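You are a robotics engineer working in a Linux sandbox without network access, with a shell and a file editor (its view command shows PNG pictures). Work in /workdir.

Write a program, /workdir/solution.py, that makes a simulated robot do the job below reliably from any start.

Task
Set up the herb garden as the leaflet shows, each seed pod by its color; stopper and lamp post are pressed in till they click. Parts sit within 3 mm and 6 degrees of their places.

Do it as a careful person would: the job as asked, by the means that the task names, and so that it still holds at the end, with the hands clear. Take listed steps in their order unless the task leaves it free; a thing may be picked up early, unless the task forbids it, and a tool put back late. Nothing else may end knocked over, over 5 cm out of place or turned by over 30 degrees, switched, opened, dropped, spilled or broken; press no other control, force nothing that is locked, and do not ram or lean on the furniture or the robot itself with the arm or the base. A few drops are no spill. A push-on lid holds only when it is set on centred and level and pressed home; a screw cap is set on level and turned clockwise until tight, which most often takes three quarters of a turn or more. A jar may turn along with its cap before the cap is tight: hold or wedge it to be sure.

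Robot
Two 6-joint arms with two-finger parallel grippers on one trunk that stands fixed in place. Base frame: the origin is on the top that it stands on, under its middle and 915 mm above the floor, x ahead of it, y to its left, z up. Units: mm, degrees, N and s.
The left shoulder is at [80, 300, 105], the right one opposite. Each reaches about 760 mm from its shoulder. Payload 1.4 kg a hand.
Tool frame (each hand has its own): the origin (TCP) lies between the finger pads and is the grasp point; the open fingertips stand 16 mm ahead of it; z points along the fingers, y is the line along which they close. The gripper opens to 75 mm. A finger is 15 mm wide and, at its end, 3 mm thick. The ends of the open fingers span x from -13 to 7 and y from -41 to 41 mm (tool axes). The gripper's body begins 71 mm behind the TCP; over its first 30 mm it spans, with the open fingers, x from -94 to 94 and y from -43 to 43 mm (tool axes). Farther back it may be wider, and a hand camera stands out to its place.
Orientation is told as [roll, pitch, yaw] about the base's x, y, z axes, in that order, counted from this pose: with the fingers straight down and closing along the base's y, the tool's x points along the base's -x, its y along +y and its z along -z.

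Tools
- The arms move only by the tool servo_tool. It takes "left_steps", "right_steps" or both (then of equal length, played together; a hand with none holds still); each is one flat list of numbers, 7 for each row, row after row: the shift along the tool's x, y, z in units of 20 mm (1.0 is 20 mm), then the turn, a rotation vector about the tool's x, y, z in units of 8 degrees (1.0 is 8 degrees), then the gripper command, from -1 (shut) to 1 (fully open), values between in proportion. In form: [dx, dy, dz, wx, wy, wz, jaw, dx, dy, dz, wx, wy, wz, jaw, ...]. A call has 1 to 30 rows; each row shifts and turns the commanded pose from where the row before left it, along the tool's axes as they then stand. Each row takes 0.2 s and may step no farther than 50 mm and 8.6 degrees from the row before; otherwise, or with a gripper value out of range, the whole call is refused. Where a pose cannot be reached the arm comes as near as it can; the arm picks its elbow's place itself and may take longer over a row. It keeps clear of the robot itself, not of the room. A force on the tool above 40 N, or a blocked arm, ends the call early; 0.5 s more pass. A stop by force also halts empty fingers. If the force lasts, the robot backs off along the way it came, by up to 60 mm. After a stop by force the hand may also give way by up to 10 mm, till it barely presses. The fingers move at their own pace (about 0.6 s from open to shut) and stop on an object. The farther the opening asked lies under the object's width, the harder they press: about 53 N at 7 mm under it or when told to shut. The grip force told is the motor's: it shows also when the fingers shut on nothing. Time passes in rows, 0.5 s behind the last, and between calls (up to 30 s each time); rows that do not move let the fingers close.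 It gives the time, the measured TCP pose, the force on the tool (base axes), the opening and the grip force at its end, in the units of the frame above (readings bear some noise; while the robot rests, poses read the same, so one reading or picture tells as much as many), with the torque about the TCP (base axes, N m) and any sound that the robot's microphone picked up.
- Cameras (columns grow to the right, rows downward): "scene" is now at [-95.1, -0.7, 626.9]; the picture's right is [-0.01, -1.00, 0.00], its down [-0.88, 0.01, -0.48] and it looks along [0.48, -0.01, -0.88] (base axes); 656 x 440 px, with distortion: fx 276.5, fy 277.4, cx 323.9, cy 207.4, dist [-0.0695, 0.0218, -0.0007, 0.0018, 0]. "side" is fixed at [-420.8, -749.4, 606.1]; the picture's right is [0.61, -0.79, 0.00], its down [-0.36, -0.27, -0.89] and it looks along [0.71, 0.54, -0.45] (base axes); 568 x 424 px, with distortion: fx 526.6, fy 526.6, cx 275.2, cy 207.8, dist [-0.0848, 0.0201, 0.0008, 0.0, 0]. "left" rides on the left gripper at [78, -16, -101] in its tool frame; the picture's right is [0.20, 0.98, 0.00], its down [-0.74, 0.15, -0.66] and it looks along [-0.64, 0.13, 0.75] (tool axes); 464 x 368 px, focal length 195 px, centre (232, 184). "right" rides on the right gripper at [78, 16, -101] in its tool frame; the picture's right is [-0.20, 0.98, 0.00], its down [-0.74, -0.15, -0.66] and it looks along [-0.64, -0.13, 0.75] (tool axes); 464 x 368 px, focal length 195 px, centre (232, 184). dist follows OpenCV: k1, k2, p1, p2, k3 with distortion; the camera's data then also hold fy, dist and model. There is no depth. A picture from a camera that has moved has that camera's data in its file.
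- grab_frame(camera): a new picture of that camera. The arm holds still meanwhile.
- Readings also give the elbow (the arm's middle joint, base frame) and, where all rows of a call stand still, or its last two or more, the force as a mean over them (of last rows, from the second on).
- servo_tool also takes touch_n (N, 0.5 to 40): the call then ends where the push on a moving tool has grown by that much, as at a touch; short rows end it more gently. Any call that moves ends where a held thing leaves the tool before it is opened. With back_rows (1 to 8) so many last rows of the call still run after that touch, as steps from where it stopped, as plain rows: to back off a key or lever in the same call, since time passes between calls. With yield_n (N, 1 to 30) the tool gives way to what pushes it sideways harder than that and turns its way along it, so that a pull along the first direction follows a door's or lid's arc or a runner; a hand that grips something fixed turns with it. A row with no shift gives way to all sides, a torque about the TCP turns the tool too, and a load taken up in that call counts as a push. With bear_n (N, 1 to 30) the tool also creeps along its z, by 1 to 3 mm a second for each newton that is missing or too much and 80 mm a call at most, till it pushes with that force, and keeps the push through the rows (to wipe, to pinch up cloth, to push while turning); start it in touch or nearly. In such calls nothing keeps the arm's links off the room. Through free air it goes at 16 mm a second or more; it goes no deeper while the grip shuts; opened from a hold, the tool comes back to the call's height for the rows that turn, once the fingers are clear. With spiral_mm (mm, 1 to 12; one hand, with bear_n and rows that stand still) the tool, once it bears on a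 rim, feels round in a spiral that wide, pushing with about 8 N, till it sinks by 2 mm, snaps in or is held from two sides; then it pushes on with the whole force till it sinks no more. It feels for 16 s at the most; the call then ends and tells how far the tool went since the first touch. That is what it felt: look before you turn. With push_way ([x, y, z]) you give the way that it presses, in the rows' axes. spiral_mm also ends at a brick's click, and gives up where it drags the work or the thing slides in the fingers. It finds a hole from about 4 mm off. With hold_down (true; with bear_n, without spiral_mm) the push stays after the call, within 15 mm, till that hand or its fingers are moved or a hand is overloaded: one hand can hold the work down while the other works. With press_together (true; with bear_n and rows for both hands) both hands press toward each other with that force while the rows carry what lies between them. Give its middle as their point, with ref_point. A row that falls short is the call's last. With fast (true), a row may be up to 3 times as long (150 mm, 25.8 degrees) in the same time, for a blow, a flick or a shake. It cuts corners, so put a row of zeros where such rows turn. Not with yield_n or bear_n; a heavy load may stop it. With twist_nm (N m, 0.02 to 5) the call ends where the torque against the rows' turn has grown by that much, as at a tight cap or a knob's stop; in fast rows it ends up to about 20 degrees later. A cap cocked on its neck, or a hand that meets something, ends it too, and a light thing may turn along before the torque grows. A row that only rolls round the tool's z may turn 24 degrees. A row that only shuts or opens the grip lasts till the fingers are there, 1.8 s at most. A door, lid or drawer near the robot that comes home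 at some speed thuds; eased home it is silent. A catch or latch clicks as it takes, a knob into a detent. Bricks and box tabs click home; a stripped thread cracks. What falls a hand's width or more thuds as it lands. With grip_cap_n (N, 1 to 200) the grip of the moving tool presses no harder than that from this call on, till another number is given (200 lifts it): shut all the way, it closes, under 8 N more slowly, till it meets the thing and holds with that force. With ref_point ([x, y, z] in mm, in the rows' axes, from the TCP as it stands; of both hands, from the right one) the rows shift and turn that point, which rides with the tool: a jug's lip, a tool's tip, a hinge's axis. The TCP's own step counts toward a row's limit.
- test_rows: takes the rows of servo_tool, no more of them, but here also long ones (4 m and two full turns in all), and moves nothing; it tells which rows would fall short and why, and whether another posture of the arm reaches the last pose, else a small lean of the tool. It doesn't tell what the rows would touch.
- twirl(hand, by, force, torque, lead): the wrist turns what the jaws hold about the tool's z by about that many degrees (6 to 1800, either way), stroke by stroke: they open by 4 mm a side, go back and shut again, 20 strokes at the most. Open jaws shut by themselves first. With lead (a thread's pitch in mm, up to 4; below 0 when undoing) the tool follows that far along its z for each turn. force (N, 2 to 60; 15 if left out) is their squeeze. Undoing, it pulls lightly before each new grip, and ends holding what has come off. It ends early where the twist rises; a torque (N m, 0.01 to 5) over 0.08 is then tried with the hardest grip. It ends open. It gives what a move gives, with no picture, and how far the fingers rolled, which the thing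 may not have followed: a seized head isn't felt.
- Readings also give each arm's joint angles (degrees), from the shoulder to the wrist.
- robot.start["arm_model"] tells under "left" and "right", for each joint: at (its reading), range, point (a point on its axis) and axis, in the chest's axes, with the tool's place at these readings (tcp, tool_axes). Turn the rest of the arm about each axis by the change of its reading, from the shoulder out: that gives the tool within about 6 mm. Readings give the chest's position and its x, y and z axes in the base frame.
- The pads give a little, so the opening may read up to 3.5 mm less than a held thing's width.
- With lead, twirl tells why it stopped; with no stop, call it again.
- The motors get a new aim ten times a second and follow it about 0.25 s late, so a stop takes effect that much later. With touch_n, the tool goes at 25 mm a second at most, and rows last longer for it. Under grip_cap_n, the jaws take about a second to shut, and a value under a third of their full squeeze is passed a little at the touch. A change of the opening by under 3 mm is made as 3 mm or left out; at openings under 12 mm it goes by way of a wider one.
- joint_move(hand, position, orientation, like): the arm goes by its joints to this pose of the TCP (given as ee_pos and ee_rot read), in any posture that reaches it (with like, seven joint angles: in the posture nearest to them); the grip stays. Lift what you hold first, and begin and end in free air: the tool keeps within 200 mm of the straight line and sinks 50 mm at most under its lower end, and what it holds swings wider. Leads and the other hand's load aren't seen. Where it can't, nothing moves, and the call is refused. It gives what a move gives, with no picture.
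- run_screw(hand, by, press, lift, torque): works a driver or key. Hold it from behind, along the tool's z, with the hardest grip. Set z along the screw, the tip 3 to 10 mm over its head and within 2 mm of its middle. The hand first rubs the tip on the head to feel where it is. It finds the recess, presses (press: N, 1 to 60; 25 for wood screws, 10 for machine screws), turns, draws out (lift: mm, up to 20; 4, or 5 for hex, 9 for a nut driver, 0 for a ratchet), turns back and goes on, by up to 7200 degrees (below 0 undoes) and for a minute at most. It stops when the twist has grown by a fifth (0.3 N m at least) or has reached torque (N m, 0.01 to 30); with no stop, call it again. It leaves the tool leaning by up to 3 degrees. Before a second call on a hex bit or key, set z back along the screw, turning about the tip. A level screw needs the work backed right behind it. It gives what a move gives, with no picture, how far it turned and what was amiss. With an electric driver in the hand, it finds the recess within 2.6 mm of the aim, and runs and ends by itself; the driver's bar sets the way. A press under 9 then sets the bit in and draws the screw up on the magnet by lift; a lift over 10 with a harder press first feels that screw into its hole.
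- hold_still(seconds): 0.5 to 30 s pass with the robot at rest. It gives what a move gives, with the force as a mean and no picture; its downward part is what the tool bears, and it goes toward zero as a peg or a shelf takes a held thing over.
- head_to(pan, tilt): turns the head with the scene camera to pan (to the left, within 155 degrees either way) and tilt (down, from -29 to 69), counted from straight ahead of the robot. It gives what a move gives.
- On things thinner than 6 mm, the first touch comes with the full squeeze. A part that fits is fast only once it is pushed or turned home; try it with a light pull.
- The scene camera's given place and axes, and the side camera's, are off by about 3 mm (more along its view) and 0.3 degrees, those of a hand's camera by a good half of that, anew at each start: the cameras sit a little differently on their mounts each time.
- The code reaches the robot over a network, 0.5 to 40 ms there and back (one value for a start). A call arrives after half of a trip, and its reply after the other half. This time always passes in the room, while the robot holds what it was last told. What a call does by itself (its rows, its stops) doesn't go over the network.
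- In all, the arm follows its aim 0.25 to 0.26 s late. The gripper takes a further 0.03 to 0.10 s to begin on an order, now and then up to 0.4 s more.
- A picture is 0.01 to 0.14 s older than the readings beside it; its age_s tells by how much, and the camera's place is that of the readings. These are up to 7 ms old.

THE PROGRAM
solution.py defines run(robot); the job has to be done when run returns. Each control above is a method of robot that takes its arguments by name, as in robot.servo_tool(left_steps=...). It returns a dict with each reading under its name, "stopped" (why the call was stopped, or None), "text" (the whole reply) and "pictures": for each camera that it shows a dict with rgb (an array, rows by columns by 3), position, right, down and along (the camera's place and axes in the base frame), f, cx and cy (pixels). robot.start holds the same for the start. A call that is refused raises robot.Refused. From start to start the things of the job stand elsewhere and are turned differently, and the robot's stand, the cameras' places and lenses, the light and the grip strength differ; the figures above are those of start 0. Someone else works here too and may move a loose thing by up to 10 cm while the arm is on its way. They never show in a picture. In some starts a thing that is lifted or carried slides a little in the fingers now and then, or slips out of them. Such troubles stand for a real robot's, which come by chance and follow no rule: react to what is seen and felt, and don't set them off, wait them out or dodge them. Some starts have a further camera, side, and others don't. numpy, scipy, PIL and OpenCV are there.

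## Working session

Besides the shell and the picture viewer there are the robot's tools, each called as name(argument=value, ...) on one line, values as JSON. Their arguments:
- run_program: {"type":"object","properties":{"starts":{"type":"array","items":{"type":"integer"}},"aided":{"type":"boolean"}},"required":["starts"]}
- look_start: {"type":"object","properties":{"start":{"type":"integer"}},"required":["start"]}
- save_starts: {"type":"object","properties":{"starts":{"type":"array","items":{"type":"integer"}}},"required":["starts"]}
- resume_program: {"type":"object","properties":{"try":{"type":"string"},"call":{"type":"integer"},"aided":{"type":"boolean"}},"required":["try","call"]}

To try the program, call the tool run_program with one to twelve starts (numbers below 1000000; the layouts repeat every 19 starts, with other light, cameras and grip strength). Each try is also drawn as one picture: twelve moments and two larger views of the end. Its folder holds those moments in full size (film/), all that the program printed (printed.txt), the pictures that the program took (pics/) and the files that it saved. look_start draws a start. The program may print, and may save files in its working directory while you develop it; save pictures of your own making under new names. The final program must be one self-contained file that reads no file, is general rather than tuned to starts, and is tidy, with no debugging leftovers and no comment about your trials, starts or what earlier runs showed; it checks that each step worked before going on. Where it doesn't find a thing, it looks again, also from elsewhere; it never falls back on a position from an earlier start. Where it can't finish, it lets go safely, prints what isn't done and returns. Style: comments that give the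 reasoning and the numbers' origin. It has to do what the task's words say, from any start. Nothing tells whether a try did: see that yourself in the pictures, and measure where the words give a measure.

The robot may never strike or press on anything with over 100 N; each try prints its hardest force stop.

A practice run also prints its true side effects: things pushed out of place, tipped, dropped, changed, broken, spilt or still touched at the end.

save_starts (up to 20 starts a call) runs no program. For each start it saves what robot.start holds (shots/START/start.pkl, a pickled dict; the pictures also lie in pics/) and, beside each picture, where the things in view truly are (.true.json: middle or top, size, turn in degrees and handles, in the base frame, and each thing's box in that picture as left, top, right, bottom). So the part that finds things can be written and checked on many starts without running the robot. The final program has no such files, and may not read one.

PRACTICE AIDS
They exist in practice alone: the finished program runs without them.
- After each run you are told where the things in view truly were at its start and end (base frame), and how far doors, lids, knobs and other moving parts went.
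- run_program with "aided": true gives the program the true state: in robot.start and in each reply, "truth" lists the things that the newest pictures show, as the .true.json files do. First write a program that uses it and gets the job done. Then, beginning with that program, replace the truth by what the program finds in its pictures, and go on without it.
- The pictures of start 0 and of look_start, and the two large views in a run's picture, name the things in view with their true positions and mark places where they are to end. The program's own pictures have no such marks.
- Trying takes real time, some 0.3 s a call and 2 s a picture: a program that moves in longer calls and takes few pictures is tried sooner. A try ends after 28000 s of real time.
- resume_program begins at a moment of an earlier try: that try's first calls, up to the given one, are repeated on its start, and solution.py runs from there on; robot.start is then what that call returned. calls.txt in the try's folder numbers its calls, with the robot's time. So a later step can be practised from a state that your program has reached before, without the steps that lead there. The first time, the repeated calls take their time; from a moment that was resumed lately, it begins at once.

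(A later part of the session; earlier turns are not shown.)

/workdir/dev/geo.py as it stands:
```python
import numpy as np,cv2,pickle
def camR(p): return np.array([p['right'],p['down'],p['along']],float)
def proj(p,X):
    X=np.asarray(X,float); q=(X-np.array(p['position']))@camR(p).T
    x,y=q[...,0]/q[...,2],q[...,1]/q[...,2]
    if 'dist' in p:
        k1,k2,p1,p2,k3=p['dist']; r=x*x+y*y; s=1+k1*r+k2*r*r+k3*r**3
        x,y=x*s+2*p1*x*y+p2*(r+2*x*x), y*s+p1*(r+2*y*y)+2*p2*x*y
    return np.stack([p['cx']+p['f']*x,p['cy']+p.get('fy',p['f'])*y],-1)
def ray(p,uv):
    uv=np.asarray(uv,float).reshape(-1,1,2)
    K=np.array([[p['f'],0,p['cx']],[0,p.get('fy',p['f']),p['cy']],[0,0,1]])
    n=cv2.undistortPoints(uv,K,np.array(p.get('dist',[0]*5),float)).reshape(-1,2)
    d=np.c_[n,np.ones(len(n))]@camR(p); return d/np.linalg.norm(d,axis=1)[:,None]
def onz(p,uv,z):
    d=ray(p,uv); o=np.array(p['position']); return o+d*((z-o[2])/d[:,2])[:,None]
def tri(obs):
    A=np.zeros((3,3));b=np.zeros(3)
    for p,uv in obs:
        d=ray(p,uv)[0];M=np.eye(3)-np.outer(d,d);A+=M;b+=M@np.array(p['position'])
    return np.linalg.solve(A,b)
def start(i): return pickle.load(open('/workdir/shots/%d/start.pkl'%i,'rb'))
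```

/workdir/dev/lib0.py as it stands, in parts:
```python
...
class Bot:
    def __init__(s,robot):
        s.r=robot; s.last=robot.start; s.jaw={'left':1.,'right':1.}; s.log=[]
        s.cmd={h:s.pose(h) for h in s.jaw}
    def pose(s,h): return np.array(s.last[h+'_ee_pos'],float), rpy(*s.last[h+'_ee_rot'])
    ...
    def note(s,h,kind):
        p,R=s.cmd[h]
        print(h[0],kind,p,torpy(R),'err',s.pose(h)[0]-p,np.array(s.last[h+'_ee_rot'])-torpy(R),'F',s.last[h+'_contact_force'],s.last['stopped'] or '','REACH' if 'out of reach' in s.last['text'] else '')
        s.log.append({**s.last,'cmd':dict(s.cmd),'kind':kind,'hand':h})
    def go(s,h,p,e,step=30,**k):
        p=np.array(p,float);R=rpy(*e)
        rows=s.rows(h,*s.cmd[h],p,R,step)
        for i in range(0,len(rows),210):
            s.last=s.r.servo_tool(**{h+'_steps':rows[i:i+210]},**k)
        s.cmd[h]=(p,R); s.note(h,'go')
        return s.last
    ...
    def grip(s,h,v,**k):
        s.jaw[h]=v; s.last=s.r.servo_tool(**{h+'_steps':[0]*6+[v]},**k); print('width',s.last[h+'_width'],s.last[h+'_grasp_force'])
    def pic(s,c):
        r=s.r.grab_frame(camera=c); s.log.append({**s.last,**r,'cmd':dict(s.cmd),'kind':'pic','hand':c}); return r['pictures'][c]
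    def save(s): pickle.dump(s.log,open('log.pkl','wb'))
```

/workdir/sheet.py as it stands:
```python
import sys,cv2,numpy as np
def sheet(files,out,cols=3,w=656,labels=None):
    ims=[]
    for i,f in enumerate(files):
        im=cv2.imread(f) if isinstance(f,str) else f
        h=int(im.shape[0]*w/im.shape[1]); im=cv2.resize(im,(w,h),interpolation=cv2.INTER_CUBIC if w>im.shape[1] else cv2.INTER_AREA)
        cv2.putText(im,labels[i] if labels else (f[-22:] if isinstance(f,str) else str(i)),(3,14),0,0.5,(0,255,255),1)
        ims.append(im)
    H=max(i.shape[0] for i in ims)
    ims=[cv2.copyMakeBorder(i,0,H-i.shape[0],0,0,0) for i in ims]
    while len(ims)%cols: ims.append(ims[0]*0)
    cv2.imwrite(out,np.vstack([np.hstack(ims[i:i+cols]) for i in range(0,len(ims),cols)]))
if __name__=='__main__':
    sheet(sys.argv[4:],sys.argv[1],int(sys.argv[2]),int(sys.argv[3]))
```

```bash
cd /workdir; head -72 runs/005_start0/printed.txt | cut -c1-130
```

```text
l go [380. 294. 150.] [  0. -10.   0.] err [-0.1 -0.9  4.6] [-0.5  0.6 -0.1] F [4.3, 1.6, 3.2]  
l jm [340.  60. 140.] [  0. -10.   0.] err [-5.1 -4.3  1.1] [-1.4  0.2 -2.8] F [-5.4, 3.1, -3.7]  
l go [342.  60. 140.] [  0. -10.   0.] err [-3.7 -1.9  2. ] [-0.9 -0.1 -0.5] F [-5.5, 3.4, -3.4]  
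l go [344.  60. 140.] [  0. -10.   0.] err [-4.1 -1.4  1.8] [-0.9 -0.1 -0.3] F [-5.3, 3.7, -3.5]  
l go [346.  60. 140.] [  0. -10.   0.] err [-4.2 -2.   2.1] [-0.9 -0.1 -0.2] F [-5.9, 3.1, -3.7]  
l go [348.  60. 140.] [  0. -10.   0.] err [-4.3 -1.4  2.2] [-0.9 -0.1  0. ] F [-6.0, 3.6, -3.7]  
l go [350.  60. 140.] [  0. -10.   0.] err [-4.3 -2.2  1.9] [-0.9 -0.1  0.1] F [-6.4, 3.9, -3.7]  
l go [348.  60. 140.] [  0. -10.   0.] err [-2.6 -2.3  2. ] [-0.9 -0.1  0.1] F [-3.8, 2.7, -1.6]  
l go [346.  60. 140.] [  0. -10.   0.] err [-0.8 -2.5  2.1] [-0.9 -0.1  0.1] F [1.0, -0.9, 1.2]  
l go [344.  60. 140.] [  0. -10.   0.] err [ 0.4 -2.9  2.4] [-0.9 -0.1 -0.1] F [1.8, -1.5, 2.2]  
l go [342.  60. 140.] [  0. -10.   0.] err [ 1.7 -2.5  1.6] [-0.8  0.1 -0.1] F [2.4, -2.0, 1.6]  
l go [340.  60. 140.] [  0. -10.   0.] err [ 1.5 -1.3 -1.3] [-0.3  0.6 -0.2] F [4.7, -3.6, 2.3]  
l go [338.  60. 140.] [  0. -10.   0.] err [ 2.4 -1.1 -2.6] [-0.2  0.8 -0.1] F [4.9, -3.4, 1.9]  
l go [336.  60. 140.] [  0. -10.   0.] err [ 2.3 -0.4 -4.6] [ 0.1  1.1 -0.1] F [5.6, -3.3, 2.6]  
l go [338.  60. 140.] [  0. -10.   0.] err [ 0.4 -0.4 -4.6] [ 0.1  1.1 -0.1] F [3.5, -2.0, 1.1]  
l go [340.  60. 140.] [  0. -10.   0.] err [-1.4 -0.1 -4.7] [0.1 1.1 0. ] F [0.8, -1.4, -0.2]  
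l go [340.  62. 140.] [  0. -10.   0.] err [-0.8 -2.1 -4.6] [0.1 1.1 0. ] F [3.2, -1.8, 1.1]  
l go [340.  64. 140.] [  0. -10.   0.] err [-1.3 -2.  -6.1] [0.4 1.4 0.1] F [5.2, -4.8, 2.8]  
l go [340.  66. 140.] [  0. -10.   0.] err [-1.3 -3.7 -5.7] [0.3 1.4 0.1] F [4.9, -4.8, 3.1]  
l go [340.  68. 140.] [  0. -10.   0.] err [-1.6 -4.6 -5.5] [0.3 1.4 0.1] F [4.6, -5.3, 2.6]  
l go [340.  70. 140.] [  0. -10.   0.] err [-1.7 -4.3 -4.2] [0.3 1.2 0.2] F [5.1, -5.2, 3.3]  
l go [340.  68. 140.] [  0. -10.   0.] err [-1.8 -2.4 -4.3] [0.3 1.2 0.1] F [3.0, -4.3, 2.4]  
l go [340.  66. 140.] [  0. -10.   0.] err [-2.3 -1.2 -4.4] [0.3 1.3 0. ] F [1.2, -1.2, 0.0]  
l go [340.  64. 140.] [  0. -10.   0.] err [-2.7  0.4 -4.4] [ 0.3  1.3 -0.1] F [0.7, -0.5, -1.1]  
l go [340.  62. 140.] [  0. -10.   0.] err [-2.8  2.1 -4.4] [ 0.3  1.2 -0.1] F [-2.5, 2.1, -3.0]  
l go [340.  60. 140.] [  0. -10.   0.] err [-2.8  3.8 -4.3] [ 0.2  1.2 -0.1] F [-3.2, 3.7, -2.8]  
l go [340.  58. 140.] [  0. -10.   0.] err [-0.8  2.7 -0.3] [-0.4  0.5  0. ] F [-3.8, 4.7, -3.4]  
l go [340.  56. 140.] [  0. -10.   0.] err [-0.4  3.7  1. ] [-0.5  0.3  0. ] F [-4.0, 4.0, -3.7]  
l go [340.  58. 140.] [  0. -10.   0.] err [-0.6  1.4  1.1] [-0.6  0.3  0. ] F [-1.0, 2.5, -1.9]  
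l go [340.  60. 140.] [  0. -10.   0.] err [-0.2 -0.2  1.1] [-0.6  0.3  0.1] F [0.2, -0.6, 0.0]  
l go [340.  60. 142.] [  0. -10.   0.] err [-0.7 -0.3 -0.8] [-0.5  0.3  0. ] F [-1.7, 0.8, -2.0]  
l go [340.  60. 144.] [  0. -10.   0.] err [-2.   0.7 -2.7] [-0.3  0.6  0. ] F [-2.9, 2.9, -3.1]  
l go [340.  60. 146.] [  0. -10.   0.] err [-1.8  0.5 -2.9] [-0.4  0.5  0. ] F [-3.5, 3.9, -2.8]  
l go [340.  60. 148.] [  0. -10.   0.] err [-0.9 -0.5 -0.4] [-0.6  0.2  0. ] F [-3.6, 3.6, -4.4]  
l go [340.  60. 150.] [  0. -10.   0.] err [-1.1 -0.4  0.8] [-0.7  0.1  0.1] F [-3.6, 4.3, -3.6]  
l go [340.  60. 148.] [  0. -10.   0.] err [-1.4 -0.2  2.8] [-0.6  0.1  0. ] F [-1.4, 2.5, -1.9]  
l go [340.  60. 146.] [  0. -10.   0.] err [-1.4 -0.2  4.8] [-0.7  0.1  0. ] F [1.2, 0.5, 1.7]  
l go [340.  60. 144.] [  0. -10.   0.] err [-1.3 -0.2  5.8] [-0.6  0.1  0. ] F [0.6, -1.4, 3.4]  
l go [340.  60. 142.] [  0. -10.   0.] err [-2.2  0.3  3.5] [-0.4  0.5  0. ] F [2.8, -2.5, 2.8]  
l go [340.  60. 140.] [  0. -10.   0.] err [-1.5 -0.3  3.7] [-0.5  0.4  0. ] F [2.9, -1.5, 2.2]  
l go [340.  60. 138.] [  0. -10.   0.] err [-1.3 -0.4  3.8] [-0.4  0.4  0. ] F [2.9, -1.6, 2.2]  
l go [340.  60. 136.] [  0. -10.   0.] err [-1.2 -0.6  4.3] [-0.5  0.4  0. ] F [2.5, -1.9, 3.4]  
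l go [340.  60. 138.] [  0. -10.   0.] err [-0.9 -0.6  2.3] [-0.5  0.3  0. ] F [1.0, -0.7, 1.2]  
l go [340.  60. 140.] [  0. -10.   0.] err [-0.9 -0.5  0.3] [-0.5  0.3  0. ] F [-0.2, 0.5, -0.2]  
l go [340.  60. 140.] [  2. -10.  -0.] err [-2.   1.1  1.9] [-1.2 -0.2 -0.1] F [-4.8, 5.0, -3.3]  
l go [340.  60. 140.] [  4. -10.  -0.] err [-1.1  0.4  1.8] [-1.4 -0.3 -0.1] F [-4.6, 4.5, -2.3]  
l go [340.  60. 140.] [  6. -10.   0.] err [-1.8  0.3  1.5] [-1.4  0.2  0. ] F [-4.1, 5.1, -4.0]  
l go [340.  60. 140.] [  4. -10.  -0.] err [-0.4  1.  -0.1] [0.6 0.1 0.2] F [2.9, -3.2, 1.5]  
l go [340.  60. 140.] [  2. -10.  -0.] err [-1.6  0.5 -7. ] [1.7 0.9 0.1] F [4.0, -4.9, 1.9]  
l go [340.  60. 140.] [  0. -10.   0.] err [-0.3  0.3 -5.4] [1.7 0.4 0.2] F [4.9, -4.8, 1.8]  
l go [340.  60. 140.] [ -2. -10.   0.] err [ 0.3  0.8 -5.6] [1.8 0.6 0.1] F [4.2, -5.2, 2.3]  
l go [340.  60. 140.] [  0. -10.   0.] err [-0.9  0.  -5.5] [-0.2  0.7 -0.2] F [-2.9, 2.9, -3.4]  
l go [340.  60. 140.] [ 0. -8.  0.] err [-0.5  0.7  2.5] [-0.3 -1.3  0. ] F [-5.9, 3.9, -3.4]  
l go [340.  60. 140.] [ 0. -6.  0.] err [-0.7  0.7  1.9] [ 0.  -1.4  0.1] F [-5.2, 3.7, -3.9]  
l go [340.  60. 140.] [ 0. -4.  0.] err [0.2 0.6 1.1] [ 0.2 -1.3  0.4] F [-5.7, 3.5, -3.1]  
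l go [340.  60. 140.] [ 0. -6.  0.] err [-0.8  0.9 -2.6] [0.3 1.  0.1] F [3.7, -3.2, 2.6]  
l go [340.  60. 140.] [ 0. -8.  0.] err [-1.   1.4 -6.2] [0.5 2.1 0. ] F [5.8, -4.3, 2.6]  
l go [340.  60. 140.] [  0. -10.   0.] err [-0.7  0.8 -4.9] [ 0.5  1.9 -0.3] F [5.4, -2.7, 2.6]  
l go [340.  60. 140.] [  0. -12.   0.] err [-0.3  0.8 -4.2] [ 0.2  1.8 -0.5] F [4.6, -3.4, 2.4]  
l go [340.  60. 140.] [  0. -10.   0.] err [-0.7  1.5 -2.9] [ 0.3 -0.1 -0.2] F [-2.9, 3.3, -2.6]  
l go [340.  60. 140.] [ -0. -10.   2.] err [-0.4  0.9 -2.3] [ 0.2 -0.1 -0.9] F [-2.6, 1.5, -2.5]  
l go [340.  60. 140.] [ -0. -10.   4.] err [-0.9  0.4 -0.9] [ 0.   0.1 -0.6] F [-2.3, 2.3, -3.1]  
l go [340.  60. 140.] [  0. -10.   6.] err [-1.  -0.3 -0.7] [-0.2  0.2 -0.8] F [-4.8, 3.9, -2.6]  
l go [340.  60. 140.] [ -0. -10.   4.] err [-0.8 -0.3  0.6] [-0.2  0.1  0.6] F [-4.2, 3.6, -3.6]  
l go [340.  60. 140.] [ -0. -10.   2.] err [-0.7  1.4  0.8] [0.  0.1 0.8] F [-3.3, 2.5, -1.7]  
l go [340.  60. 140.] [  0. -10.   0.] err [-1.1  2.3  0.6] [0.3 0.1 0.8] F [-2.2, 1.6, -1.1]  
l go [340.  60. 140.] [  0. -10.  -2.] err [-1.3  3.   0.7] [0.6 0.1 0.7] F [-2.7, 1.4, -2.2]  
l go [340.  60. 140.] [  0. -10.   0.] err [-0.8  3.1  0.6] [ 0.6  0.1 -0.7] F [-2.8, 2.9, -1.6]  
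l go [340.  60. 100.] [0. 0. 0.] err [-0.1  1.5  0.1] [ 0.9 -1.2  0.3] F [-5.2, 3.3, -3.4]  
l go [300.  60. 150.] [0. 0. 0.] err [ 3.1  2.7 -9.7] [ 1.   0.  -0.5] F [0.1, 1.7, -2.7]  
l go [340. 120. 130.] [ 0.  0. 25.] err [ 1.1  0.8 -4.3] [ 1.5  0.6 -1.3] F [5.9, -3.2, 2.0]  
l go [340.   0. 130.] [  0.   0. -25.] err [ 0.1 32.   0.3] [-0.2 -1.1 13.3] F [-5.7, 5.9, -3.6]  REACH
```

```bash
cd /workdir; cat > dev/kin.py <<'E'
import numpy as np,pickle
from scipy.spatial.transform import Rotation as Rot
R0=np.diag([-1.,1,-1])
def rpy(r,p,y): return Rot.from_euler('xyz',[r,p,y],degrees=True).as_matrix()@R0
def torpy(R): return Rot.from_matrix(R@R0).as_euler('xyz',degrees=True)
J=[0,1,3,4,5,6]
def fk(m,q,chest=np.array([0,0.1,104.9]),jac=False):
    R=np.eye(3);t=np.zeros(3);A=[];P=[]
    for j,qi in zip(J,q):
        a=np.array(m['axis'][j]);p=np.array(m['point'][j]);a=a/np.linalg.norm(a)
        A.append(R@a);P.append(R@p+t+chest)
        M=Rot.from_rotvec(a*np.radians(qi-m['at'][j])).as_matrix()
        t=t+R@(p-M@p);R=R@M
    U,_,V=np.linalg.svd(R@np.array(m['tool_axes']).T)
    p=R@np.array(m['tcp'])+t+chest
    if jac: return p,U@V,np.vstack([np.cross(A,p-np.array(P)).T*np.pi/180,np.array(A).T])
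    return p,U@V
def ik(m,p,R,q0=None):
    q=np.array([0,15,80,70,90,0.] if q0 is None else q0,float)
    for i in range(60):
        a,B,Jm=fk(m,q,jac=True); e=np.r_[p-a,np.degrees(Rot.from_matrix(R@B.T).as_rotvec())]
        d=np.linalg.solve(Jm.T@Jm+1e-3*np.eye(6),Jm.T@e); q+=d*min(1,15/max(1e-9,abs(d).max()))
        if abs(d).max()<1e-4: break
    return q
E
python3 - <<'E'
import sys,re; sys.path[:0]=['/workdir','/workdir/dev']
from geo import *; from kin import *
np.set_printoptions(precision=2,suppress=True,linewidth=170,floatmode='fixed',sign=' ')
m=start(0)['arm_model']['left']
prev=None
for l in open('runs/005_start0/printed.txt').read().split('\n')[1:68]:
    v=[np.array([float(x) for x in g.replace(',',' ').split()]) for g in re.findall(r'\[([^\]]*)\]',l)]
    qc=ik(m,v[0],rpy(*v[1])); qr=ik(m,v[0]+v[2],rpy(*(v[1]+v[3])),qc)
    if prev is None: q0=qc; print(q0); print(fk(m,q0,jac=True)[2])
    prev=qc
    print(' '.join('%5.2f>%5.2f |'%(a,b) for a,b in zip(qc-q0,qr-qc)))
E
```

```text
[ 39.19  22.30  73.37  76.55  96.30  38.76]
[[-4.19  0.47 -2.83 -3.31  1.87  0.00]
 [-4.89 -0.39  2.31  2.70  2.26 -0.77]
 [-0.00 -6.09 -4.34  0.02 -0.16  0.00]
 [ 0.00  0.63  0.63  0.63  0.77 -0.17]
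 [ 0.00  0.78  0.78  0.78 -0.63 -0.00]
 [-1.00  0.00 -0.00 -0.00  0.14  0.98]]
 0.00> 0.53 |  0.00>-0.93 |  0.00> 1.11 |  0.00>-1.09 |  0.00>-1.56 |  0.00>-2.32 |
-0.19> 0.31 |  0.38>-1.00 | -0.53> 0.97 |  0.13>-0.63 | -0.03>-0.67 | -0.19>-0.26 |
-0.38> 0.28 |  0.76>-1.17 | -1.07> 1.26 |  0.27>-0.73 | -0.05>-0.65 | -0.38>-0.09 |
-0.56> 0.36 |  1.15>-1.09 | -1.62> 1.09 |  0.41>-0.62 | -0.08>-0.62 | -0.56> 0.09 |
-0.75> 0.29 |  1.54>-1.21 | -2.18> 1.24 |  0.55>-0.63 | -0.10>-0.61 | -0.75> 0.22 |
-0.93> 0.37 |  1.94>-1.11 | -2.74> 1.16 |  0.70>-0.65 | -0.13>-0.58 | -0.93> 0.41 |
-0.75> 0.23 |  1.54>-0.75 | -2.18> 0.63 |  0.55>-0.49 | -0.10>-0.60 | -0.75> 0.26 |
-0.56> 0.09 |  1.15>-0.36 | -1.62> 0.06 |  0.41>-0.31 | -0.08>-0.62 | -0.56> 0.12 |
-0.38> 0.03 |  0.76>-0.05 | -1.07>-0.45 |  0.27>-0.14 | -0.05>-0.65 | -0.38>-0.14 |
-0.19>-0.16 |  0.38> 0.34 | -0.53>-0.81 |  0.13> 0.03 | -0.03>-0.73 | -0.19>-0.31 |
 0.00>-0.26 |  0.00> 0.74 |  0.00>-0.72 |  0.00> 0.21 |  0.00>-0.67 |  0.00>-0.42 |
 0.19>-0.39 | -0.38> 1.06 |  0.53>-0.86 | -0.13> 0.25 |  0.03>-0.72 |  0.19>-0.44 |
 0.38>-0.45 | -0.75> 1.30 |  1.05>-0.73 | -0.25> 0.29 |  0.05>-0.68 |  0.38>-0.45 |
 0.19>-0.27 | -0.38> 0.95 |  0.53>-0.24 | -0.13> 0.18 |  0.03>-0.66 |  0.19>-0.27 |
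 0.00>-0.13 |  0.00> 0.55 |  0.00> 0.34 |  0.00> 0.02 |  0.00>-0.63 |  0.00>-0.04 |
-0.23> 0.04 | -0.32> 0.99 |  0.45>-0.30 | -0.15> 0.24 | -0.03>-0.60 | -0.23> 0.14 |
-0.47> 0.10 | -0.64> 1.28 |  0.90>-0.35 | -0.31> 0.44 | -0.06>-0.53 | -0.47> 0.33 |
-0.71> 0.26 | -0.96> 1.49 |  1.33>-0.73 | -0.46> 0.57 | -0.10>-0.59 | -0.71> 0.49 |
-0.95> 0.40 | -1.27> 1.58 |  1.77>-0.89 | -0.60> 0.66 | -0.13>-0.57 | -0.94> 0.63 |
-1.19> 0.43 | -1.58> 1.38 |  2.20>-0.92 | -0.74> 0.74 | -0.16>-0.42 | -1.18> 0.75 |
-0.95> 0.22 | -1.27> 1.07 |  1.77>-0.46 | -0.60> 0.56 | -0.13>-0.46 | -0.94> 0.43 |
-0.71> 0.10 | -0.96> 0.86 |  1.33>-0.15 | -0.46> 0.51 | -0.10>-0.56 | -0.71> 0.22 |
-0.47>-0.05 | -0.64> 0.54 |  0.90> 0.30 | -0.31> 0.36 | -0.06>-0.59 | -0.47>-0.03 |
-0.23>-0.22 | -0.32> 0.17 |  0.45> 0.81 | -0.15> 0.12 | -0.03>-0.55 | -0.23>-0.20 |
 0.00>-0.45 |  0.00>-0.17 |  0.00> 1.26 |  0.00>-0.08 |  0.00>-0.66 |  0.00>-0.44 |
 0.23>-0.52 |  0.32>-0.46 | -0.46> 0.74 |  0.16>-0.20 |  0.03>-0.69 |  0.23>-0.50 |
 0.46>-0.65 |  0.65>-0.74 | -0.92> 0.83 |  0.32>-0.24 |  0.06>-0.67 |  0.46>-0.65 |
 0.23>-0.39 |  0.32>-0.46 | -0.46> 0.42 |  0.16>-0.14 |  0.03>-0.71 |  0.23>-0.41 |
 0.00>-0.25 |  0.00>-0.13 |  0.00>-0.05 |  0.00> 0.02 |  0.00>-0.68 |  0.00>-0.16 |
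-0.00>-0.15 |  0.07>-0.21 | -0.56> 0.50 |  0.49>-0.38 | -0.00>-0.60 | -0.00>-0.16 |
-0.00>-0.16 |  0.15>-0.31 | -1.13> 1.08 |  0.98>-0.51 | -0.00>-0.63 | -0.00>-0.13 |
-0.00>-0.17 |  0.23>-0.40 | -1.71> 1.26 |  1.47>-0.73 | -0.00>-0.65 | -0.00>-0.15 |
-0.00>-0.12 |  0.32>-0.35 | -2.29> 0.61 |  1.97>-0.49 | -0.00>-0.61 | -0.00>-0.14 |
-0.00>-0.12 |  0.41>-0.51 | -2.88> 0.56 |  2.47>-0.41 | -0.00>-0.61 | -0.00>-0.05 |
-0.00>-0.08 |  0.32>-0.44 | -2.29>-0.01 |  1.97> 0.14 | -0.00>-0.54 | -0.00>-0.11 |
-0.00>-0.11 |  0.23>-0.42 | -1.71>-0.50 |  1.47> 0.54 | -0.00>-0.62 | -0.00>-0.15 |
-0.00>-0.09 |  0.15>-0.29 | -1.13>-0.90 |  0.98> 0.89 | -0.00>-0.54 | -0.00>-0.12 |
-0.00>-0.10 |  0.07>-0.19 | -0.56>-0.51 |  0.49> 0.83 | -0.00>-0.64 | -0.00>-0.09 |
 0.00>-0.11 |  0.00>-0.11 |  0.00>-0.67 |  0.00> 0.77 |  0.00>-0.65 |  0.00>-0.10 |
 0.00>-0.08 | -0.07> 0.01 |  0.55>-0.86 | -0.49> 0.91 |  0.00>-0.57 |  0.00>-0.07 |
 0.00>-0.10 | -0.13> 0.00 |  1.10>-0.96 | -0.97> 0.95 |  0.00>-0.65 |  0.00>-0.10 |
 0.00>-0.10 | -0.07>-0.09 |  0.55>-0.38 | -0.49> 0.38 |  0.00>-0.59 |  0.00>-0.11 |
 0.00>-0.11 |  0.00>-0.17 |  0.00> 0.19 |  0.00>-0.11 |  0.00>-0.59 |  0.00>-0.12 |
 0.67>-0.28 |  1.37>-1.48 | -1.97> 1.66 |  1.95>-1.15 |  1.63>-0.85 |  0.83>-0.49 |
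 1.32>-0.30 |  2.80>-1.46 | -3.99> 1.65 |  3.95>-1.40 |  3.23>-0.92 |  1.68>-0.57 |
 1.96>-0.36 |  4.28>-1.21 | -6.08> 1.37 |  6.00>-1.01 |  4.79>-1.21 |  2.56>-0.53 |
 1.32> 0.08 |  2.80> 0.28 | -3.99>-0.35 |  3.95> 0.60 |  3.23> 0.41 |  1.68> 0.36 |
 0.67> 0.39 |  1.37> 1.29 | -1.97>-0.19 |  1.95> 0.77 |  1.63> 0.77 |  0.83> 0.71 |
 0.00> 0.44 |  0.00> 1.19 |  0.00>-0.46 |  0.00> 0.74 |  0.00> 1.14 |  0.00> 0.80 |
-0.69> 0.32 | -1.32> 1.42 |  1.91>-0.75 | -1.91> 0.96 | -1.67> 1.10 | -0.80> 0.58 |
 0.00>-0.17 |  0.00> 0.09 |  0.00> 1.17 |  0.00>-0.87 |  0.00>-0.64 |  0.00>-0.33 |
-0.56> 0.23 |  1.65>-1.39 | -2.24> 1.34 |  2.11>-1.14 | -1.32> 0.60 | -0.41> 0.11 |
-1.11> 0.36 |  3.33>-1.36 | -4.53> 1.43 |  4.25>-1.14 | -2.60> 0.91 | -0.83> 0.38 |
-1.64> 0.30 |  5.06>-1.02 | -6.88> 1.12 |  6.42>-0.96 | -3.86> 1.00 | -1.28> 0.65 |
-1.11>-0.20 |  3.33> 0.63 | -4.53>-0.24 |  4.25> 0.57 | -2.60>-0.39 | -0.83>-0.05 |
-0.56>-0.48 |  1.65> 1.44 | -2.24>-0.51 |  2.11> 0.99 | -1.32>-0.95 | -0.41>-0.33 |
 0.00>-0.38 |  0.00> 1.46 |  0.00>-0.88 |  0.00> 1.15 |  0.00>-0.87 |  0.00>-0.50 |
 0.58>-0.50 | -1.61> 1.26 |  2.20>-0.76 | -2.09> 0.92 |  1.34>-1.12 |  0.39>-0.81 |
 0.00> 0.03 |  0.00>-0.35 |  0.00> 1.15 |  0.00>-0.70 |  0.00> 0.27 |  0.00>-0.16 |
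-0.06> 0.05 | -0.01>-0.24 |  0.01> 0.85 |  0.22>-0.66 |  0.26> 0.11 |  1.94>-0.84 |
-0.11> 0.03 | -0.02>-0.19 |  0.01> 0.47 |  0.45>-0.28 |  0.51>-0.14 |  3.88>-0.57 |
-0.17> 0.03 | -0.03>-0.16 |  0.02> 0.40 |  0.69>-0.33 |  0.76>-0.38 |  5.82>-0.77 |
-0.11> 0.00 | -0.02>-0.16 |  0.01> 0.09 |  0.45> 0.08 |  0.51>-0.14 |  3.88> 0.59 |
-0.06>-0.15 | -0.01>-0.26 |  0.01> 0.18 |  0.22> 0.23 |  0.26> 0.02 |  1.94> 0.66 |
 0.00>-0.12 |  0.00>-0.28 |  0.00> 0.24 |  0.00> 0.38 |  0.00> 0.26 |  0.00> 0.71 |
 0.06>-0.07 |  0.01>-0.23 | -0.01> 0.15 | -0.21> 0.59 | -0.27> 0.50 | -1.93> 0.68 |
 0.00>-0.09 |  0.00>-0.15 |  0.00> 0.06 |  0.00> 0.45 |  0.00> 0.30 |  0.00>-0.74 |
```

```bash
cd /workdir
cat > dev/vis0.py <<'E'
import numpy as np, cv2
from scipy.spatial.transform import Rotation as Rot
UP=np.array([0,0,1.])
def unit(v): return v/np.maximum(np.linalg.norm(v,axis=-1,keepdims=True),1e-9)
def frame(p=(0,0,0),turn=(0,0,0)):
    T=np.eye(4);T[:3,:3]=Rot.from_rotvec(turn,degrees=True).as_matrix();T[:3,3]=p;return T
def flat(x,y,z=0,yaw=0): return frame((x,y,z),(0,0,yaw))
def inv(T):
    I=np.eye(4);I[:3,:3]=T[:3,:3].T;I[:3,3]=-T[:3,:3].T@T[:3,3];return I
def at(T,P): return np.asarray(P,float)@T[:3,:3].T+T[:3,3]
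def six(T): return np.r_[T[:3,3],Rot.from_matrix(T[:3,:3]).as_rotvec(degrees=True)]
class Block:
    def __init__(s,x,y,a,b,z0,z1,r=0,bevel=0,taper=0,hole=False,use='tbs',solid=True,step=3,shade=0,n=None):
        s.x,s.y,s.a,s.b,s.z0,s.z1,s.r,s.bevel,s.taper,s.use,s.shade=x,y,a,b,z0,z1,r,bevel,taper,use,shade
        s.sign=-1 if hole else 1; s.solid=solid and not hole
        s.n=n or [int(max(0,round(v/step))) for v in (2*(b-r),2*(a-r),np.pi/2*r,z1-z0)]
        P,N=[],[]
        for k,(cx,cy) in enumerate([(1,1),(-1,1),(-1,-1),(1,-1)]):
            c=np.array([cx*(a-r),cy*(b-r)]);ang=k*np.pi/2;nn=np.array([np.cos(ang),np.sin(ang)]);t=np.array([-nn[1],nn[0]])
            L=2*((b,a)[k%2]-r);m=s.n[k%2]
            for i in range(m): P.append(c+r*nn-t*L*(i+.5)/m);N.append(nn)
            for i in range(s.n[2]):
                u=ang+np.pi/2*(i+.5)/s.n[2];nn=np.array([np.cos(u),np.sin(u)]);P.append(c+r*nn);N.append(nn)
        s.P=np.c_[np.array(P)+(x,y),np.zeros(len(P))];s.N=np.c_[N,np.zeros(len(P))]
        u=np.arange(16)*np.pi/8;n=np.c_[np.cos(u),np.sin(u),0*u]
        d=n[:,0]*x+n[:,1]*y+abs(n[:,0])*(a-r)+abs(n[:,1])*(b-r)+r;k=taper/(z1-z0)
        s.planes=np.vstack([np.c_[n[:,:2],-k+0*u,d-k*z1],[0,0,1,z1],[0,0,-1,-z0]])
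    def outline(s,eye):
        out=[];k=s.taper/(s.z1-s.z0);side=unit(s.N-k*UP)*s.sign;T=np.cross(UP,s.N)
        for key,z,cap,inset in (('t',s.z1,UP,0),('b',s.z0,-UP,s.taper)):
            if key not in s.use.lower(): continue
            P=s.P-inset*s.N+z*UP;V=unit(eye-P);f1,f2=V@cap>0,(V*side).sum(1)>0
            M=unit(np.cross(T,V));M*=np.sign((M*(cap+side)).sum(1))[:,None]
            ok=f1!=f2
            if key.upper() in s.use: ok=f1|f2 
            if key=='b' and s.sign>0: ok=f2
            B=np.where((f1&f2)[:,None],unit(cap+side),M)
            out.append((P+s.bevel*(B-cap-side),T,M,ok,np.where(f1&f2,0,s.shade)))
        if 's' in s.use:
            for sg in (1,-1):
                e=eye-np.array([s.x,s.y,s.z1]);n=unit(np.cross(UP,e))*sg
                for _ in range(3):
                    c=np.sign(n)*[s.a-s.r,s.b-s.r,0];v=e-c;h=np.hypot(v[0],v[1]);co=np.clip((s.r+k*v[2])/max(h,1e-6),-1,1)
                    d=unit(v*[1,1,0]);n=co*d+sg*np.sqrt(1-co*co)*np.cross(UP,d)
                m=max(1,s.n[3]);t=(np.arange(m)+.5)/m;L=UP*(s.z0-s.z1)-s.taper*n
                P=np.array([s.x,s.y,s.z1])+c+s.r*n+t[:,None]*L
                out.append((P,np.tile(unit(L),(m,1)),np.tile(n,(m,1)),np.full(m,abs(co)<1),np.full(m,s.shade)))
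        return [np.concatenate(v) for v in zip(*out)] if out else [np.zeros((0,3))]*3+[np.zeros(0,bool),np.zeros(0)]
def hidden(planes,eye,P,gap=1.):
    D=P-eye;L=np.linalg.norm(D,axis=1);den=D@planes[:,:3].T;num=planes[:,3]-planes[:,:3]@eye
    t=num/np.where(abs(den)<1e-9,1e-9,den)
    t0=np.where(den<0,t,0).max(1);t1=np.where(den>=0,t,1).min(1)
    return (np.minimum(t1,1)-t0)*L>gap
class View:
    def __init__(s,pic):
        s.pic=pic;s.rgb=pic['rgb'];s.f=np.array([pic['f'],pic.get('fy',pic['f'])]);s.c=np.array([pic['cx'],pic['cy']])-.5
        s.dist=pic.get('dist');s.T=np.eye(4);s.T[:3,3]=pic['position']
        U,_,V=np.linalg.svd(np.array([pic['right'],pic['down'],pic['along']]).T);s.T[:3,:3]=U@V;s.told=s.T.copy()
        lg=np.log(cv2.GaussianBlur(s.rgb.astype(np.float32),(0,0),.6)+25)
        s.img=np.ascontiguousarray(lg@np.array([[.3,.5,.2],[1,-1,0],[.4,.4,-.8]],np.float32).T);s.mask=None
    def px(s,P,T=None):
        q=at(inv(s.T if T is None else T),P);n=q[...,:2]/np.maximum(q[...,2:],1)
        if s.dist is not None:
            k1,k2,p1,p2,_=s.dist;x,y=n[...,0],n[...,1];r=np.minimum(x*x+y*y,4);g=1+k1*r+k2*r*r
            n=np.stack([x*g+2*p1*x*y+p2*(r+2*x*x),y*g+p1*(r+2*y*y)+2*p2*x*y],-1)
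        return n*s.f+s.c
    def ray(s,uv):
        K=np.array([[s.f[0],0,s.c[0]],[0,s.f[1],s.c[1]],[0,0,1]])
        n=cv2.undistortPoints(np.array(uv,float).reshape(-1,1,2),K,None if s.dist is None else np.array(s.dist,float)).reshape(-1,2)
        return unit(np.c_[n,np.ones(len(n))]@s.T[:3,:3].T)
    def onz(s,uv,z):
        d=s.ray(uv);return s.T[:3,3]+d*((z-s.T[2,3])/d[:,2])[:,None]
    def peaks(s,uv,n,reach,shade):
        o=np.arange(-reach-1,reach+1.01,.5);t=n[:,::-1]*[1,-1]
        pr=0
        for k in (-1.2,0,1.2):
            g=(uv[:,None]+o[None,:,None]*n[:,None]+k*t[:,None]).astype(np.float32)
            pr=pr+cv2.remap(s.img,g[...,0],g[...,1],cv2.INTER_CUBIC,borderMode=cv2.BORDER_REPLICATE)/3
        d=pr[:,2:]-pr[:,:-2];m=np.linalg.norm(d,axis=2)*(d[...,0]*shade[:,None]<=0)
        a,b,c=m[:,:-2],m[:,1:-1],m[:,2:]
        pk=(b>a)&(b>=c);off=o[2:-2]+.25*(a-c)/np.where(pk,a-2*b+c,-1)
        return off,np.where(pk,b,0)
def samples(view,bodies,check=True):
    """bodies: list of (T,blocks)"""
    out=[]
    for i,(T,bl) in enumerate(bodies):
        eye=at(inv(T),view.T[:3,3])
        for j,b in enumerate(bl):
            P,Tn,M,ok,sh=b.outline(eye)
            out.append((at(T,P),Tn@T[:3,:3].T,M@T[:3,:3].T,ok,sh,np.full(len(P),i),np.full(len(P),j)))
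    P,Tn,M,ok,sh,I,Jb=[np.concatenate(v) for v in zip(*out)]
    uv=view.px(P);t=unit(view.px(P+.2*Tn)-uv);n=t[:,::-1]*[1,-1];n*=np.sign(((view.px(P+.2*M)-uv)*n).sum(1))[:,None]
    if check:
        h,w=view.rgb.shape[:2];ok&=(uv[:,0]>3)&(uv[:,0]<w-4)&(uv[:,1]>3)&(uv[:,1]<h-4)&(at(inv(view.T),P)[:,2]>20)
        if view.mask is not None:
            k=np.flatnonzero(ok);ok[k]=~view.mask[uv[k,1].round().astype(int),uv[k,0].round().astype(int)]
        for i,(T,bl) in enumerate(bodies):
            Ti=inv(T);eye=at(Ti,view.T[:3,3]);Q=at(Ti,P)
            for j,b in enumerate(bl):
                if b.solid:
                    k=np.flatnonzero(ok&~((I==i)&((Jb==j)|np.isin(Jb,[q for q,x in enumerate(bl) if x.sign<0 and x.z0>=b.z0-.1 and x.z1<=b.z1+.1]))))
                    ok[k]=~hidden(b.planes,eye,Q[k],1.5+2*b.bevel)
    return dict(P=P,uv=uv,n=n,ok=ok,sh=sh,I=I,J=Jb)
def match(view,S,reach,sig):
    k=np.flatnonzero(S['ok']);off,st=view.peaks(S['uv'][k],S['n'][k],reach,S['sh'][k])
    w=st/(st+.05)*(st>.015)*np.exp(-off**2/2/sig**2);j=w.argmax(1);r=np.arange(len(k))
    return k,off[r,j],st[r,j]*(w[r,j]>0)
def fitcam(view,bodies,sched=((8,5),(5,3),(3,1.5),(2,1),(2,.8))):
    for reach,sig in sched:
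        S=samples(view,bodies);k,off,st=match(view,S,reach,sig)
        q=at(inv(view.T),S['P'][k]);n=S['n'][k]*view.f
        g=np.c_[n,-(n*q[:,:2]).sum(1)/q[:,2]]/q[:,2:];Jm=-np.c_[g,np.cross(q,g)*np.pi/180];x=np.zeros(6)
        for _ in range(5):
            w=st/(st+.05)/(1+((off-Jm@x)/(sig/2))**2)**2
            x=np.linalg.solve(Jm.T@(w[:,None]*Jm)+np.diag([.01]*3+[.05]*3),Jm.T@(w*off))
        view.T=view.T@frame(x[:3],x[3:])
    return (abs(off-Jm@x)<1)[st>0].sum()/len(k)
def coarse(view,bodies,span=30,rolls=(-4,-2,0,2,4)):
    gx,gy=cv2.Sobel(view.img,-1,1,0)/8,cv2.Sobel(view.img,-1,0,1)/8;maps=[]
    for a in np.arange(8)*np.pi/8:
        m=np.linalg.norm(gx*np.cos(a)+gy*np.sin(a),axis=2);e=np.linalg.norm(-gx*np.sin(a)+gy*np.cos(a),axis=2);m=np.maximum(m-e,0)
        maps.append(cv2.GaussianBlur(cv2.dilate(m/(m+.04),np.ones((3,3))),(0,0),1))
    maps=np.array(maps);S=samples(view,bodies);k=S['ok'];P=S['P'][k];b=np.round(np.arctan2(S['n'][k,1],S['n'][k,0])/(np.pi/8)).astype(int)%8
    best=(-1,None);h,w=view.rgb.shape[:2]
    for rx in np.arange(-7,7.1,.7):
        for ry in np.arange(-7,7.1,.7):
            for rz in rolls:
                T=view.T@frame(turn=(rx,ry,rz));uv=view.px(P,T).round().astype(int)
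                sc=maps[b,uv[:,1].clip(0,h-1),uv[:,0].clip(0,w-1)].mean()
                if sc>best[0]: best=(sc,T)
    view.T=best[1]
def overlay(view,bodies,z=3,box=None,flip=True):
    im=cv2.resize(view.rgb[:,:,::-1],None,fx=z,fy=z,interpolation=cv2.INTER_CUBIC);S=samples(view,bodies)
    for u in S['uv'][S['ok']]: cv2.circle(im,tuple(np.round(((u+.5)*z-.5)*16).astype(int)),16,(255,0,255),-1,cv2.LINE_AA,4)
    if box=='auto':
        u=S['uv'][S['ok']];box=(*np.maximum(u.min(0)-8,0).astype(int),*(u.max(0)+8).astype(int))
    if box: im=im[box[1]*z:box[3]*z,box[0]*z:box[2]*z]
    return im[::-1,::-1].copy() if flip else im
def load(path):
    import json
    p=json.load(open(path+'.json'));p['rgb']=cv2.imread(path+'.png')[:,:,::-1].copy();return p
E
ls runs/005_start0/pics/*.png | tr '\n' ' ' | sed 's/runs.005_start0.pics.//g'
python3 - <<'E'
import sys,glob; sys.path[:0]=['/workdir','/workdir/dev']
from vis0 import *
from sheet import sheet
F=sorted(glob.glob('runs/005_start0/pics/*left.png'))
sheet([cv2.imread(f)[::-1,::-1].copy() for f in F[-13:-1]],'v/a.png',4,464,labels=[f[-12:] for f in F[-13:-1]])
E
```

```text
000_left.png 000_right.png 000_scene.png 000_side.png 003_left.png 010_left.png 016_left.png 020_left.png 023_left.png 030_left.png 036_left.png 040_left.png 043_left.png 050_left.png 056_left.png 060_left.png 063_left.png 067_left.png 072_left.png 074_left.png 076_left.png 081_left.png 085_left.png 087_left.png 089_left.png 094_left.png 098_left.png 100_left.png 102_left.png 105_left.png 107_left.png 109_left.png 111_left.png 114_left.png 116_left.png 118_left.png 120_left.png 124_left.png 126_left.png 128_left.png 130_left.png 132_left.png 
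```

View /workdir/v/a.png

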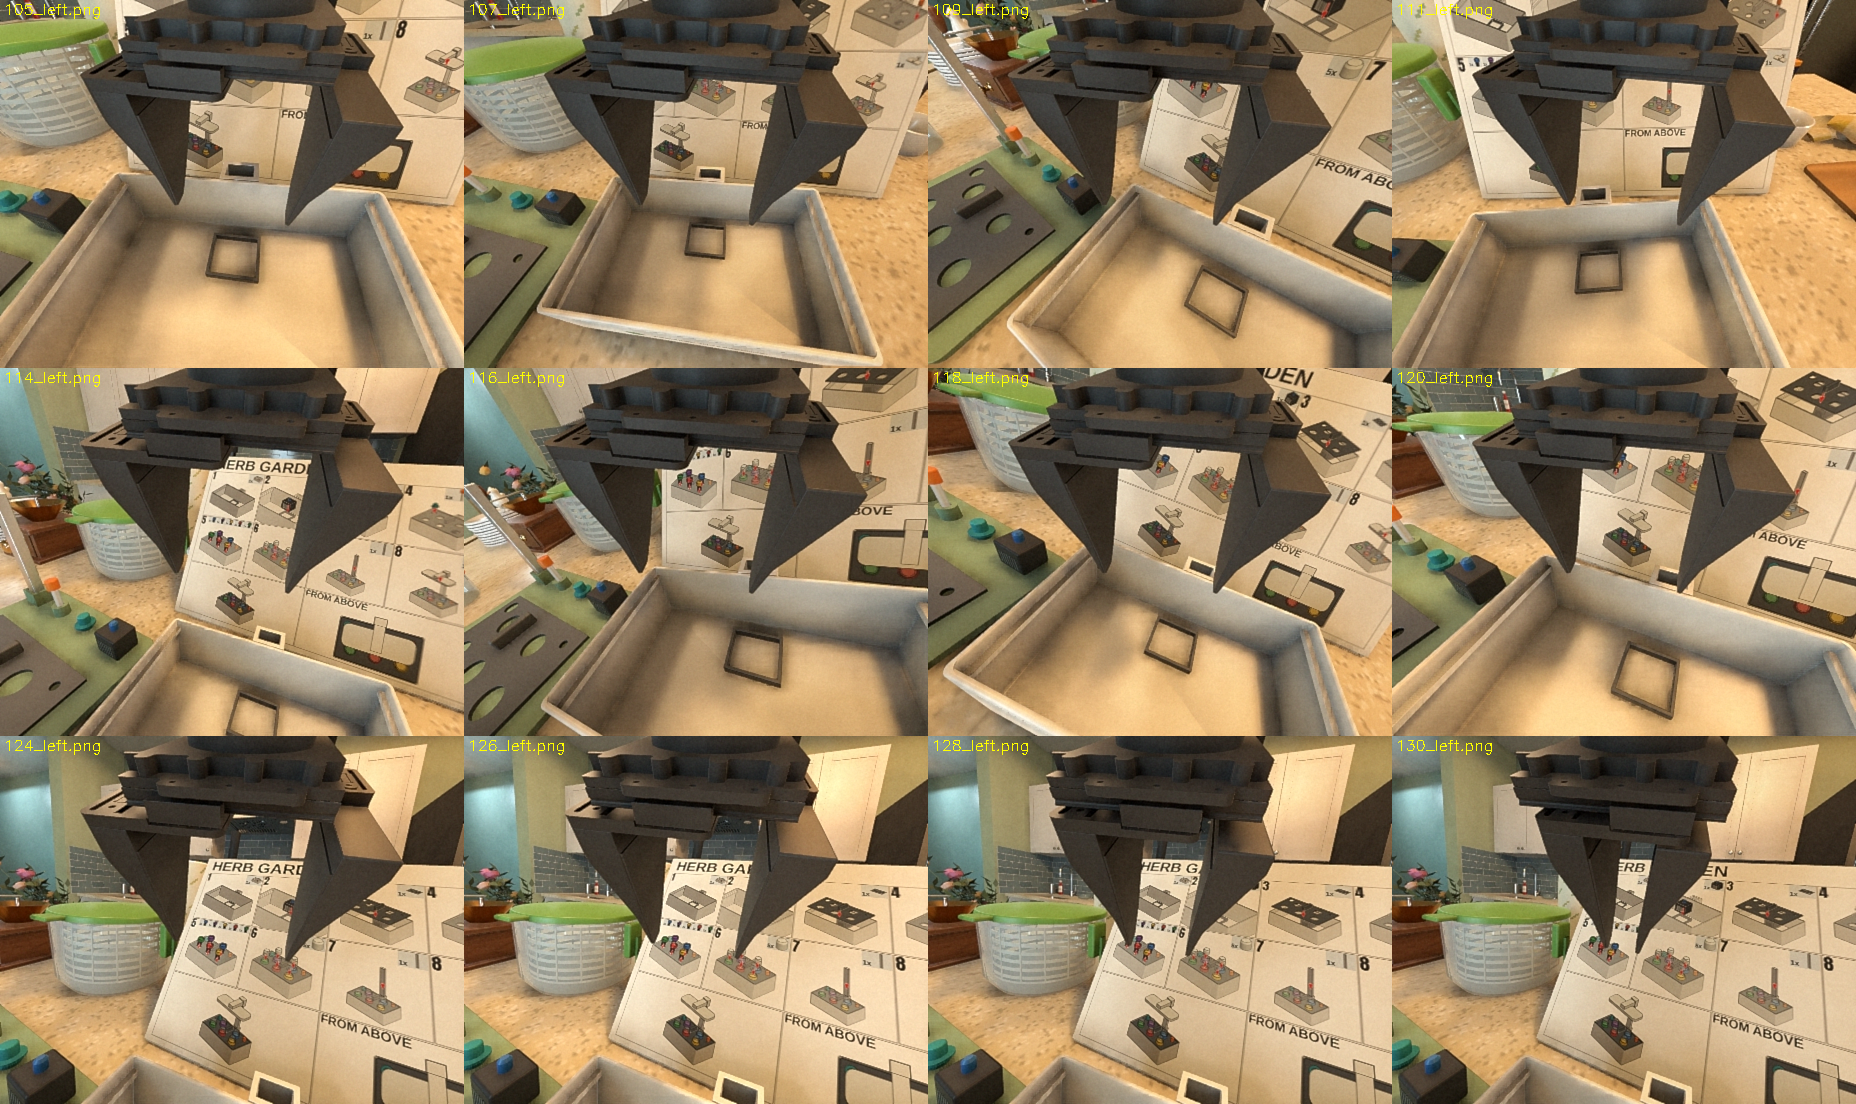

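```bash
cd /workdir; python3 - <<'E'
s=open('dev/lib0.py').read()
s=s.replace("        p=np.array(p,float);R=rpy(*e)\n","""        p=np.array(p,float);R=rpy(*e)
        m=s.r.start['arm_model'][h];q=ik(m,p,R,np.array(s.last[h+'_joint angles'])[J]);rg=np.array(m['range'])[J]
        if (q<rg[:,0]+1.5).any() or (q>rg[:,1]-1.5).any() or np.linalg.norm(fk(m,q)[0]-p)>1: print('SKIP',h,p,e,q); return None
""")
s=s.replace("        print(h[0],kind,","        print(h[0],kind,").replace("'REACH' if 'out of reach' in s.last['text'] else '')","'REACH' if 'out of reach' in s.last['text'] else '',file=s.f)\n        if 'out of reach' in s.last['text'] or s.last['stopped']: s.cmd[h]=s.pose(h); print('RESET',p,s.last['stopped'])")
s=s.replace("s.log=[]","s.log=[]; s.f=open('out.txt','w',buffering=1)")
open('dev/lib0.py','w').write(s)
E
cat > dev/ex3.py <<'E'
def run(robot):
    b=Bot(robot)
    try: main(b)
    finally: b.save()
def main(b):
    def V(h,L):
        for p,e in L:
            if b.go(h,p,e): b.pic(h)
    V('left',[([330,300,150],[0,0,0]),([290,350,150],[0,0,0]),([250,370,150],[0,0,0]),([250,330,100],[0,0,-20]),([250,400,100],[0,0,25]),([260,370,70],[0,0,0]),
      ([310,340,75],[0,0,0]),([330,300,80],[0,-20,0]),([345,260,90],[0,0,0]),([375,290,90],[0,0,0]),([375,335,65],[0,0,0]),([340,335,70],[0,-30,0]),([370,300,85],[0,-45,0]),
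      ([360,280,95],[0,-35,-40]),([350,270,110],[0,-30,35]),([300,340,100],[0,-20,45]),([320,390,100],[0,-20,20]),([320,400,100],[0,-40,20]),([310,430,130],[0,-30,0]),
      ([310,440,200],[0,-40,10]),([310,440,260],[0,-35,10]),([375,440,270],[0,-35,10]),([410,450,270],[0,-38,15]),([300,350,260],[0,-35,0]),
      ([300,150,200],[0,-20,0]),([300,60,150],[0,-5,0]),([330,60,110],[0,0,0]),([350,60,60],[0,0,0]),([350,60,110],[0,-5,0]),([390,60,100],[0,-5,0]),([415,60,105],[0,-20,0]),([400,100,110],[0,-20,-40]),([250,60,130],[0,-10,0])])
    b.go('left',[280,150,200],[0,-20,0]); b.go('left',[280,120,200],[0,-30,0])
    b.go('right',[250,-560,150],[0,-10,0])
    V('right',[([290,-420,150],[0,0,0]),([330,-420,150],[0,0,0]),([370,-420,130],[0,0,0]),([330,-420,95],[0,0,0]),([300,-330,95],[0,0,0]),([300,-510,95],[0,0,0]),([270,-420,85],[0,0,0]),
      ([260,-420,90],[0,-35,0]),([230,-420,85],[0,-35,0]),([340,-420,90],[0,-30,0]),([360,-420,70],[0,0,0]),([410,-420,80],[0,-5,0]),([450,-420,80],[0,-10,0]),([480,-420,100],[0,-20,0]),([440,-420,85],[0,-30,0]),
      ([440,-400,90],[0,-25,-50]),([460,-400,80],[0,-25,-70]),([440,-420,90],[0,-25,50]),([330,-400,110],[0,-20,30]),([280,-250,170],[0,-15,30]),
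      ([300,-40,150],[0,-5,0]),([330,0,110],[0,-5,0])][:20])
    b.go('right',[250,-120,200],[0,-45,80]);b.pic('right')
    b.go('right',[250,-80,230],[0,-50,80]);b.pic('right')
    b.grip('left',-1);b.pic('right')
    b.go('left',[280,120,220],[0,-30,-40]);b.pic('right')
    b.grip('left',1);b.pic('right')
    b.go('left',[280,120,200],[0,-20,60]);b.pic('right')
    b.go('left',[280,200,200],[0,-20,0]);b.go('left',[280,330,200],[0,-20,0])
    b.go('right',[280,-100,200],[0,-20,20])
    V('right',[([300,40,150],[0,-5,0]),([330,60,110],[0,0,0]),([330,100,110],[0,0,20]),([330,20,110],[0,0,-20]),([370,60,110],[0,-10,0]),([400,60,105],[0,-20,0])])
    b.go('right',[400,0,200],[0,-40,0])
    for v in (1,0,-1):
        b.grip('right',v); b.pic('right')
    b.grip('right',1)
    b.pic('scene')
E
cat dev/kin.py dev/lib0.py dev/ex3.py > solution.py
```

```text
(no output)
```

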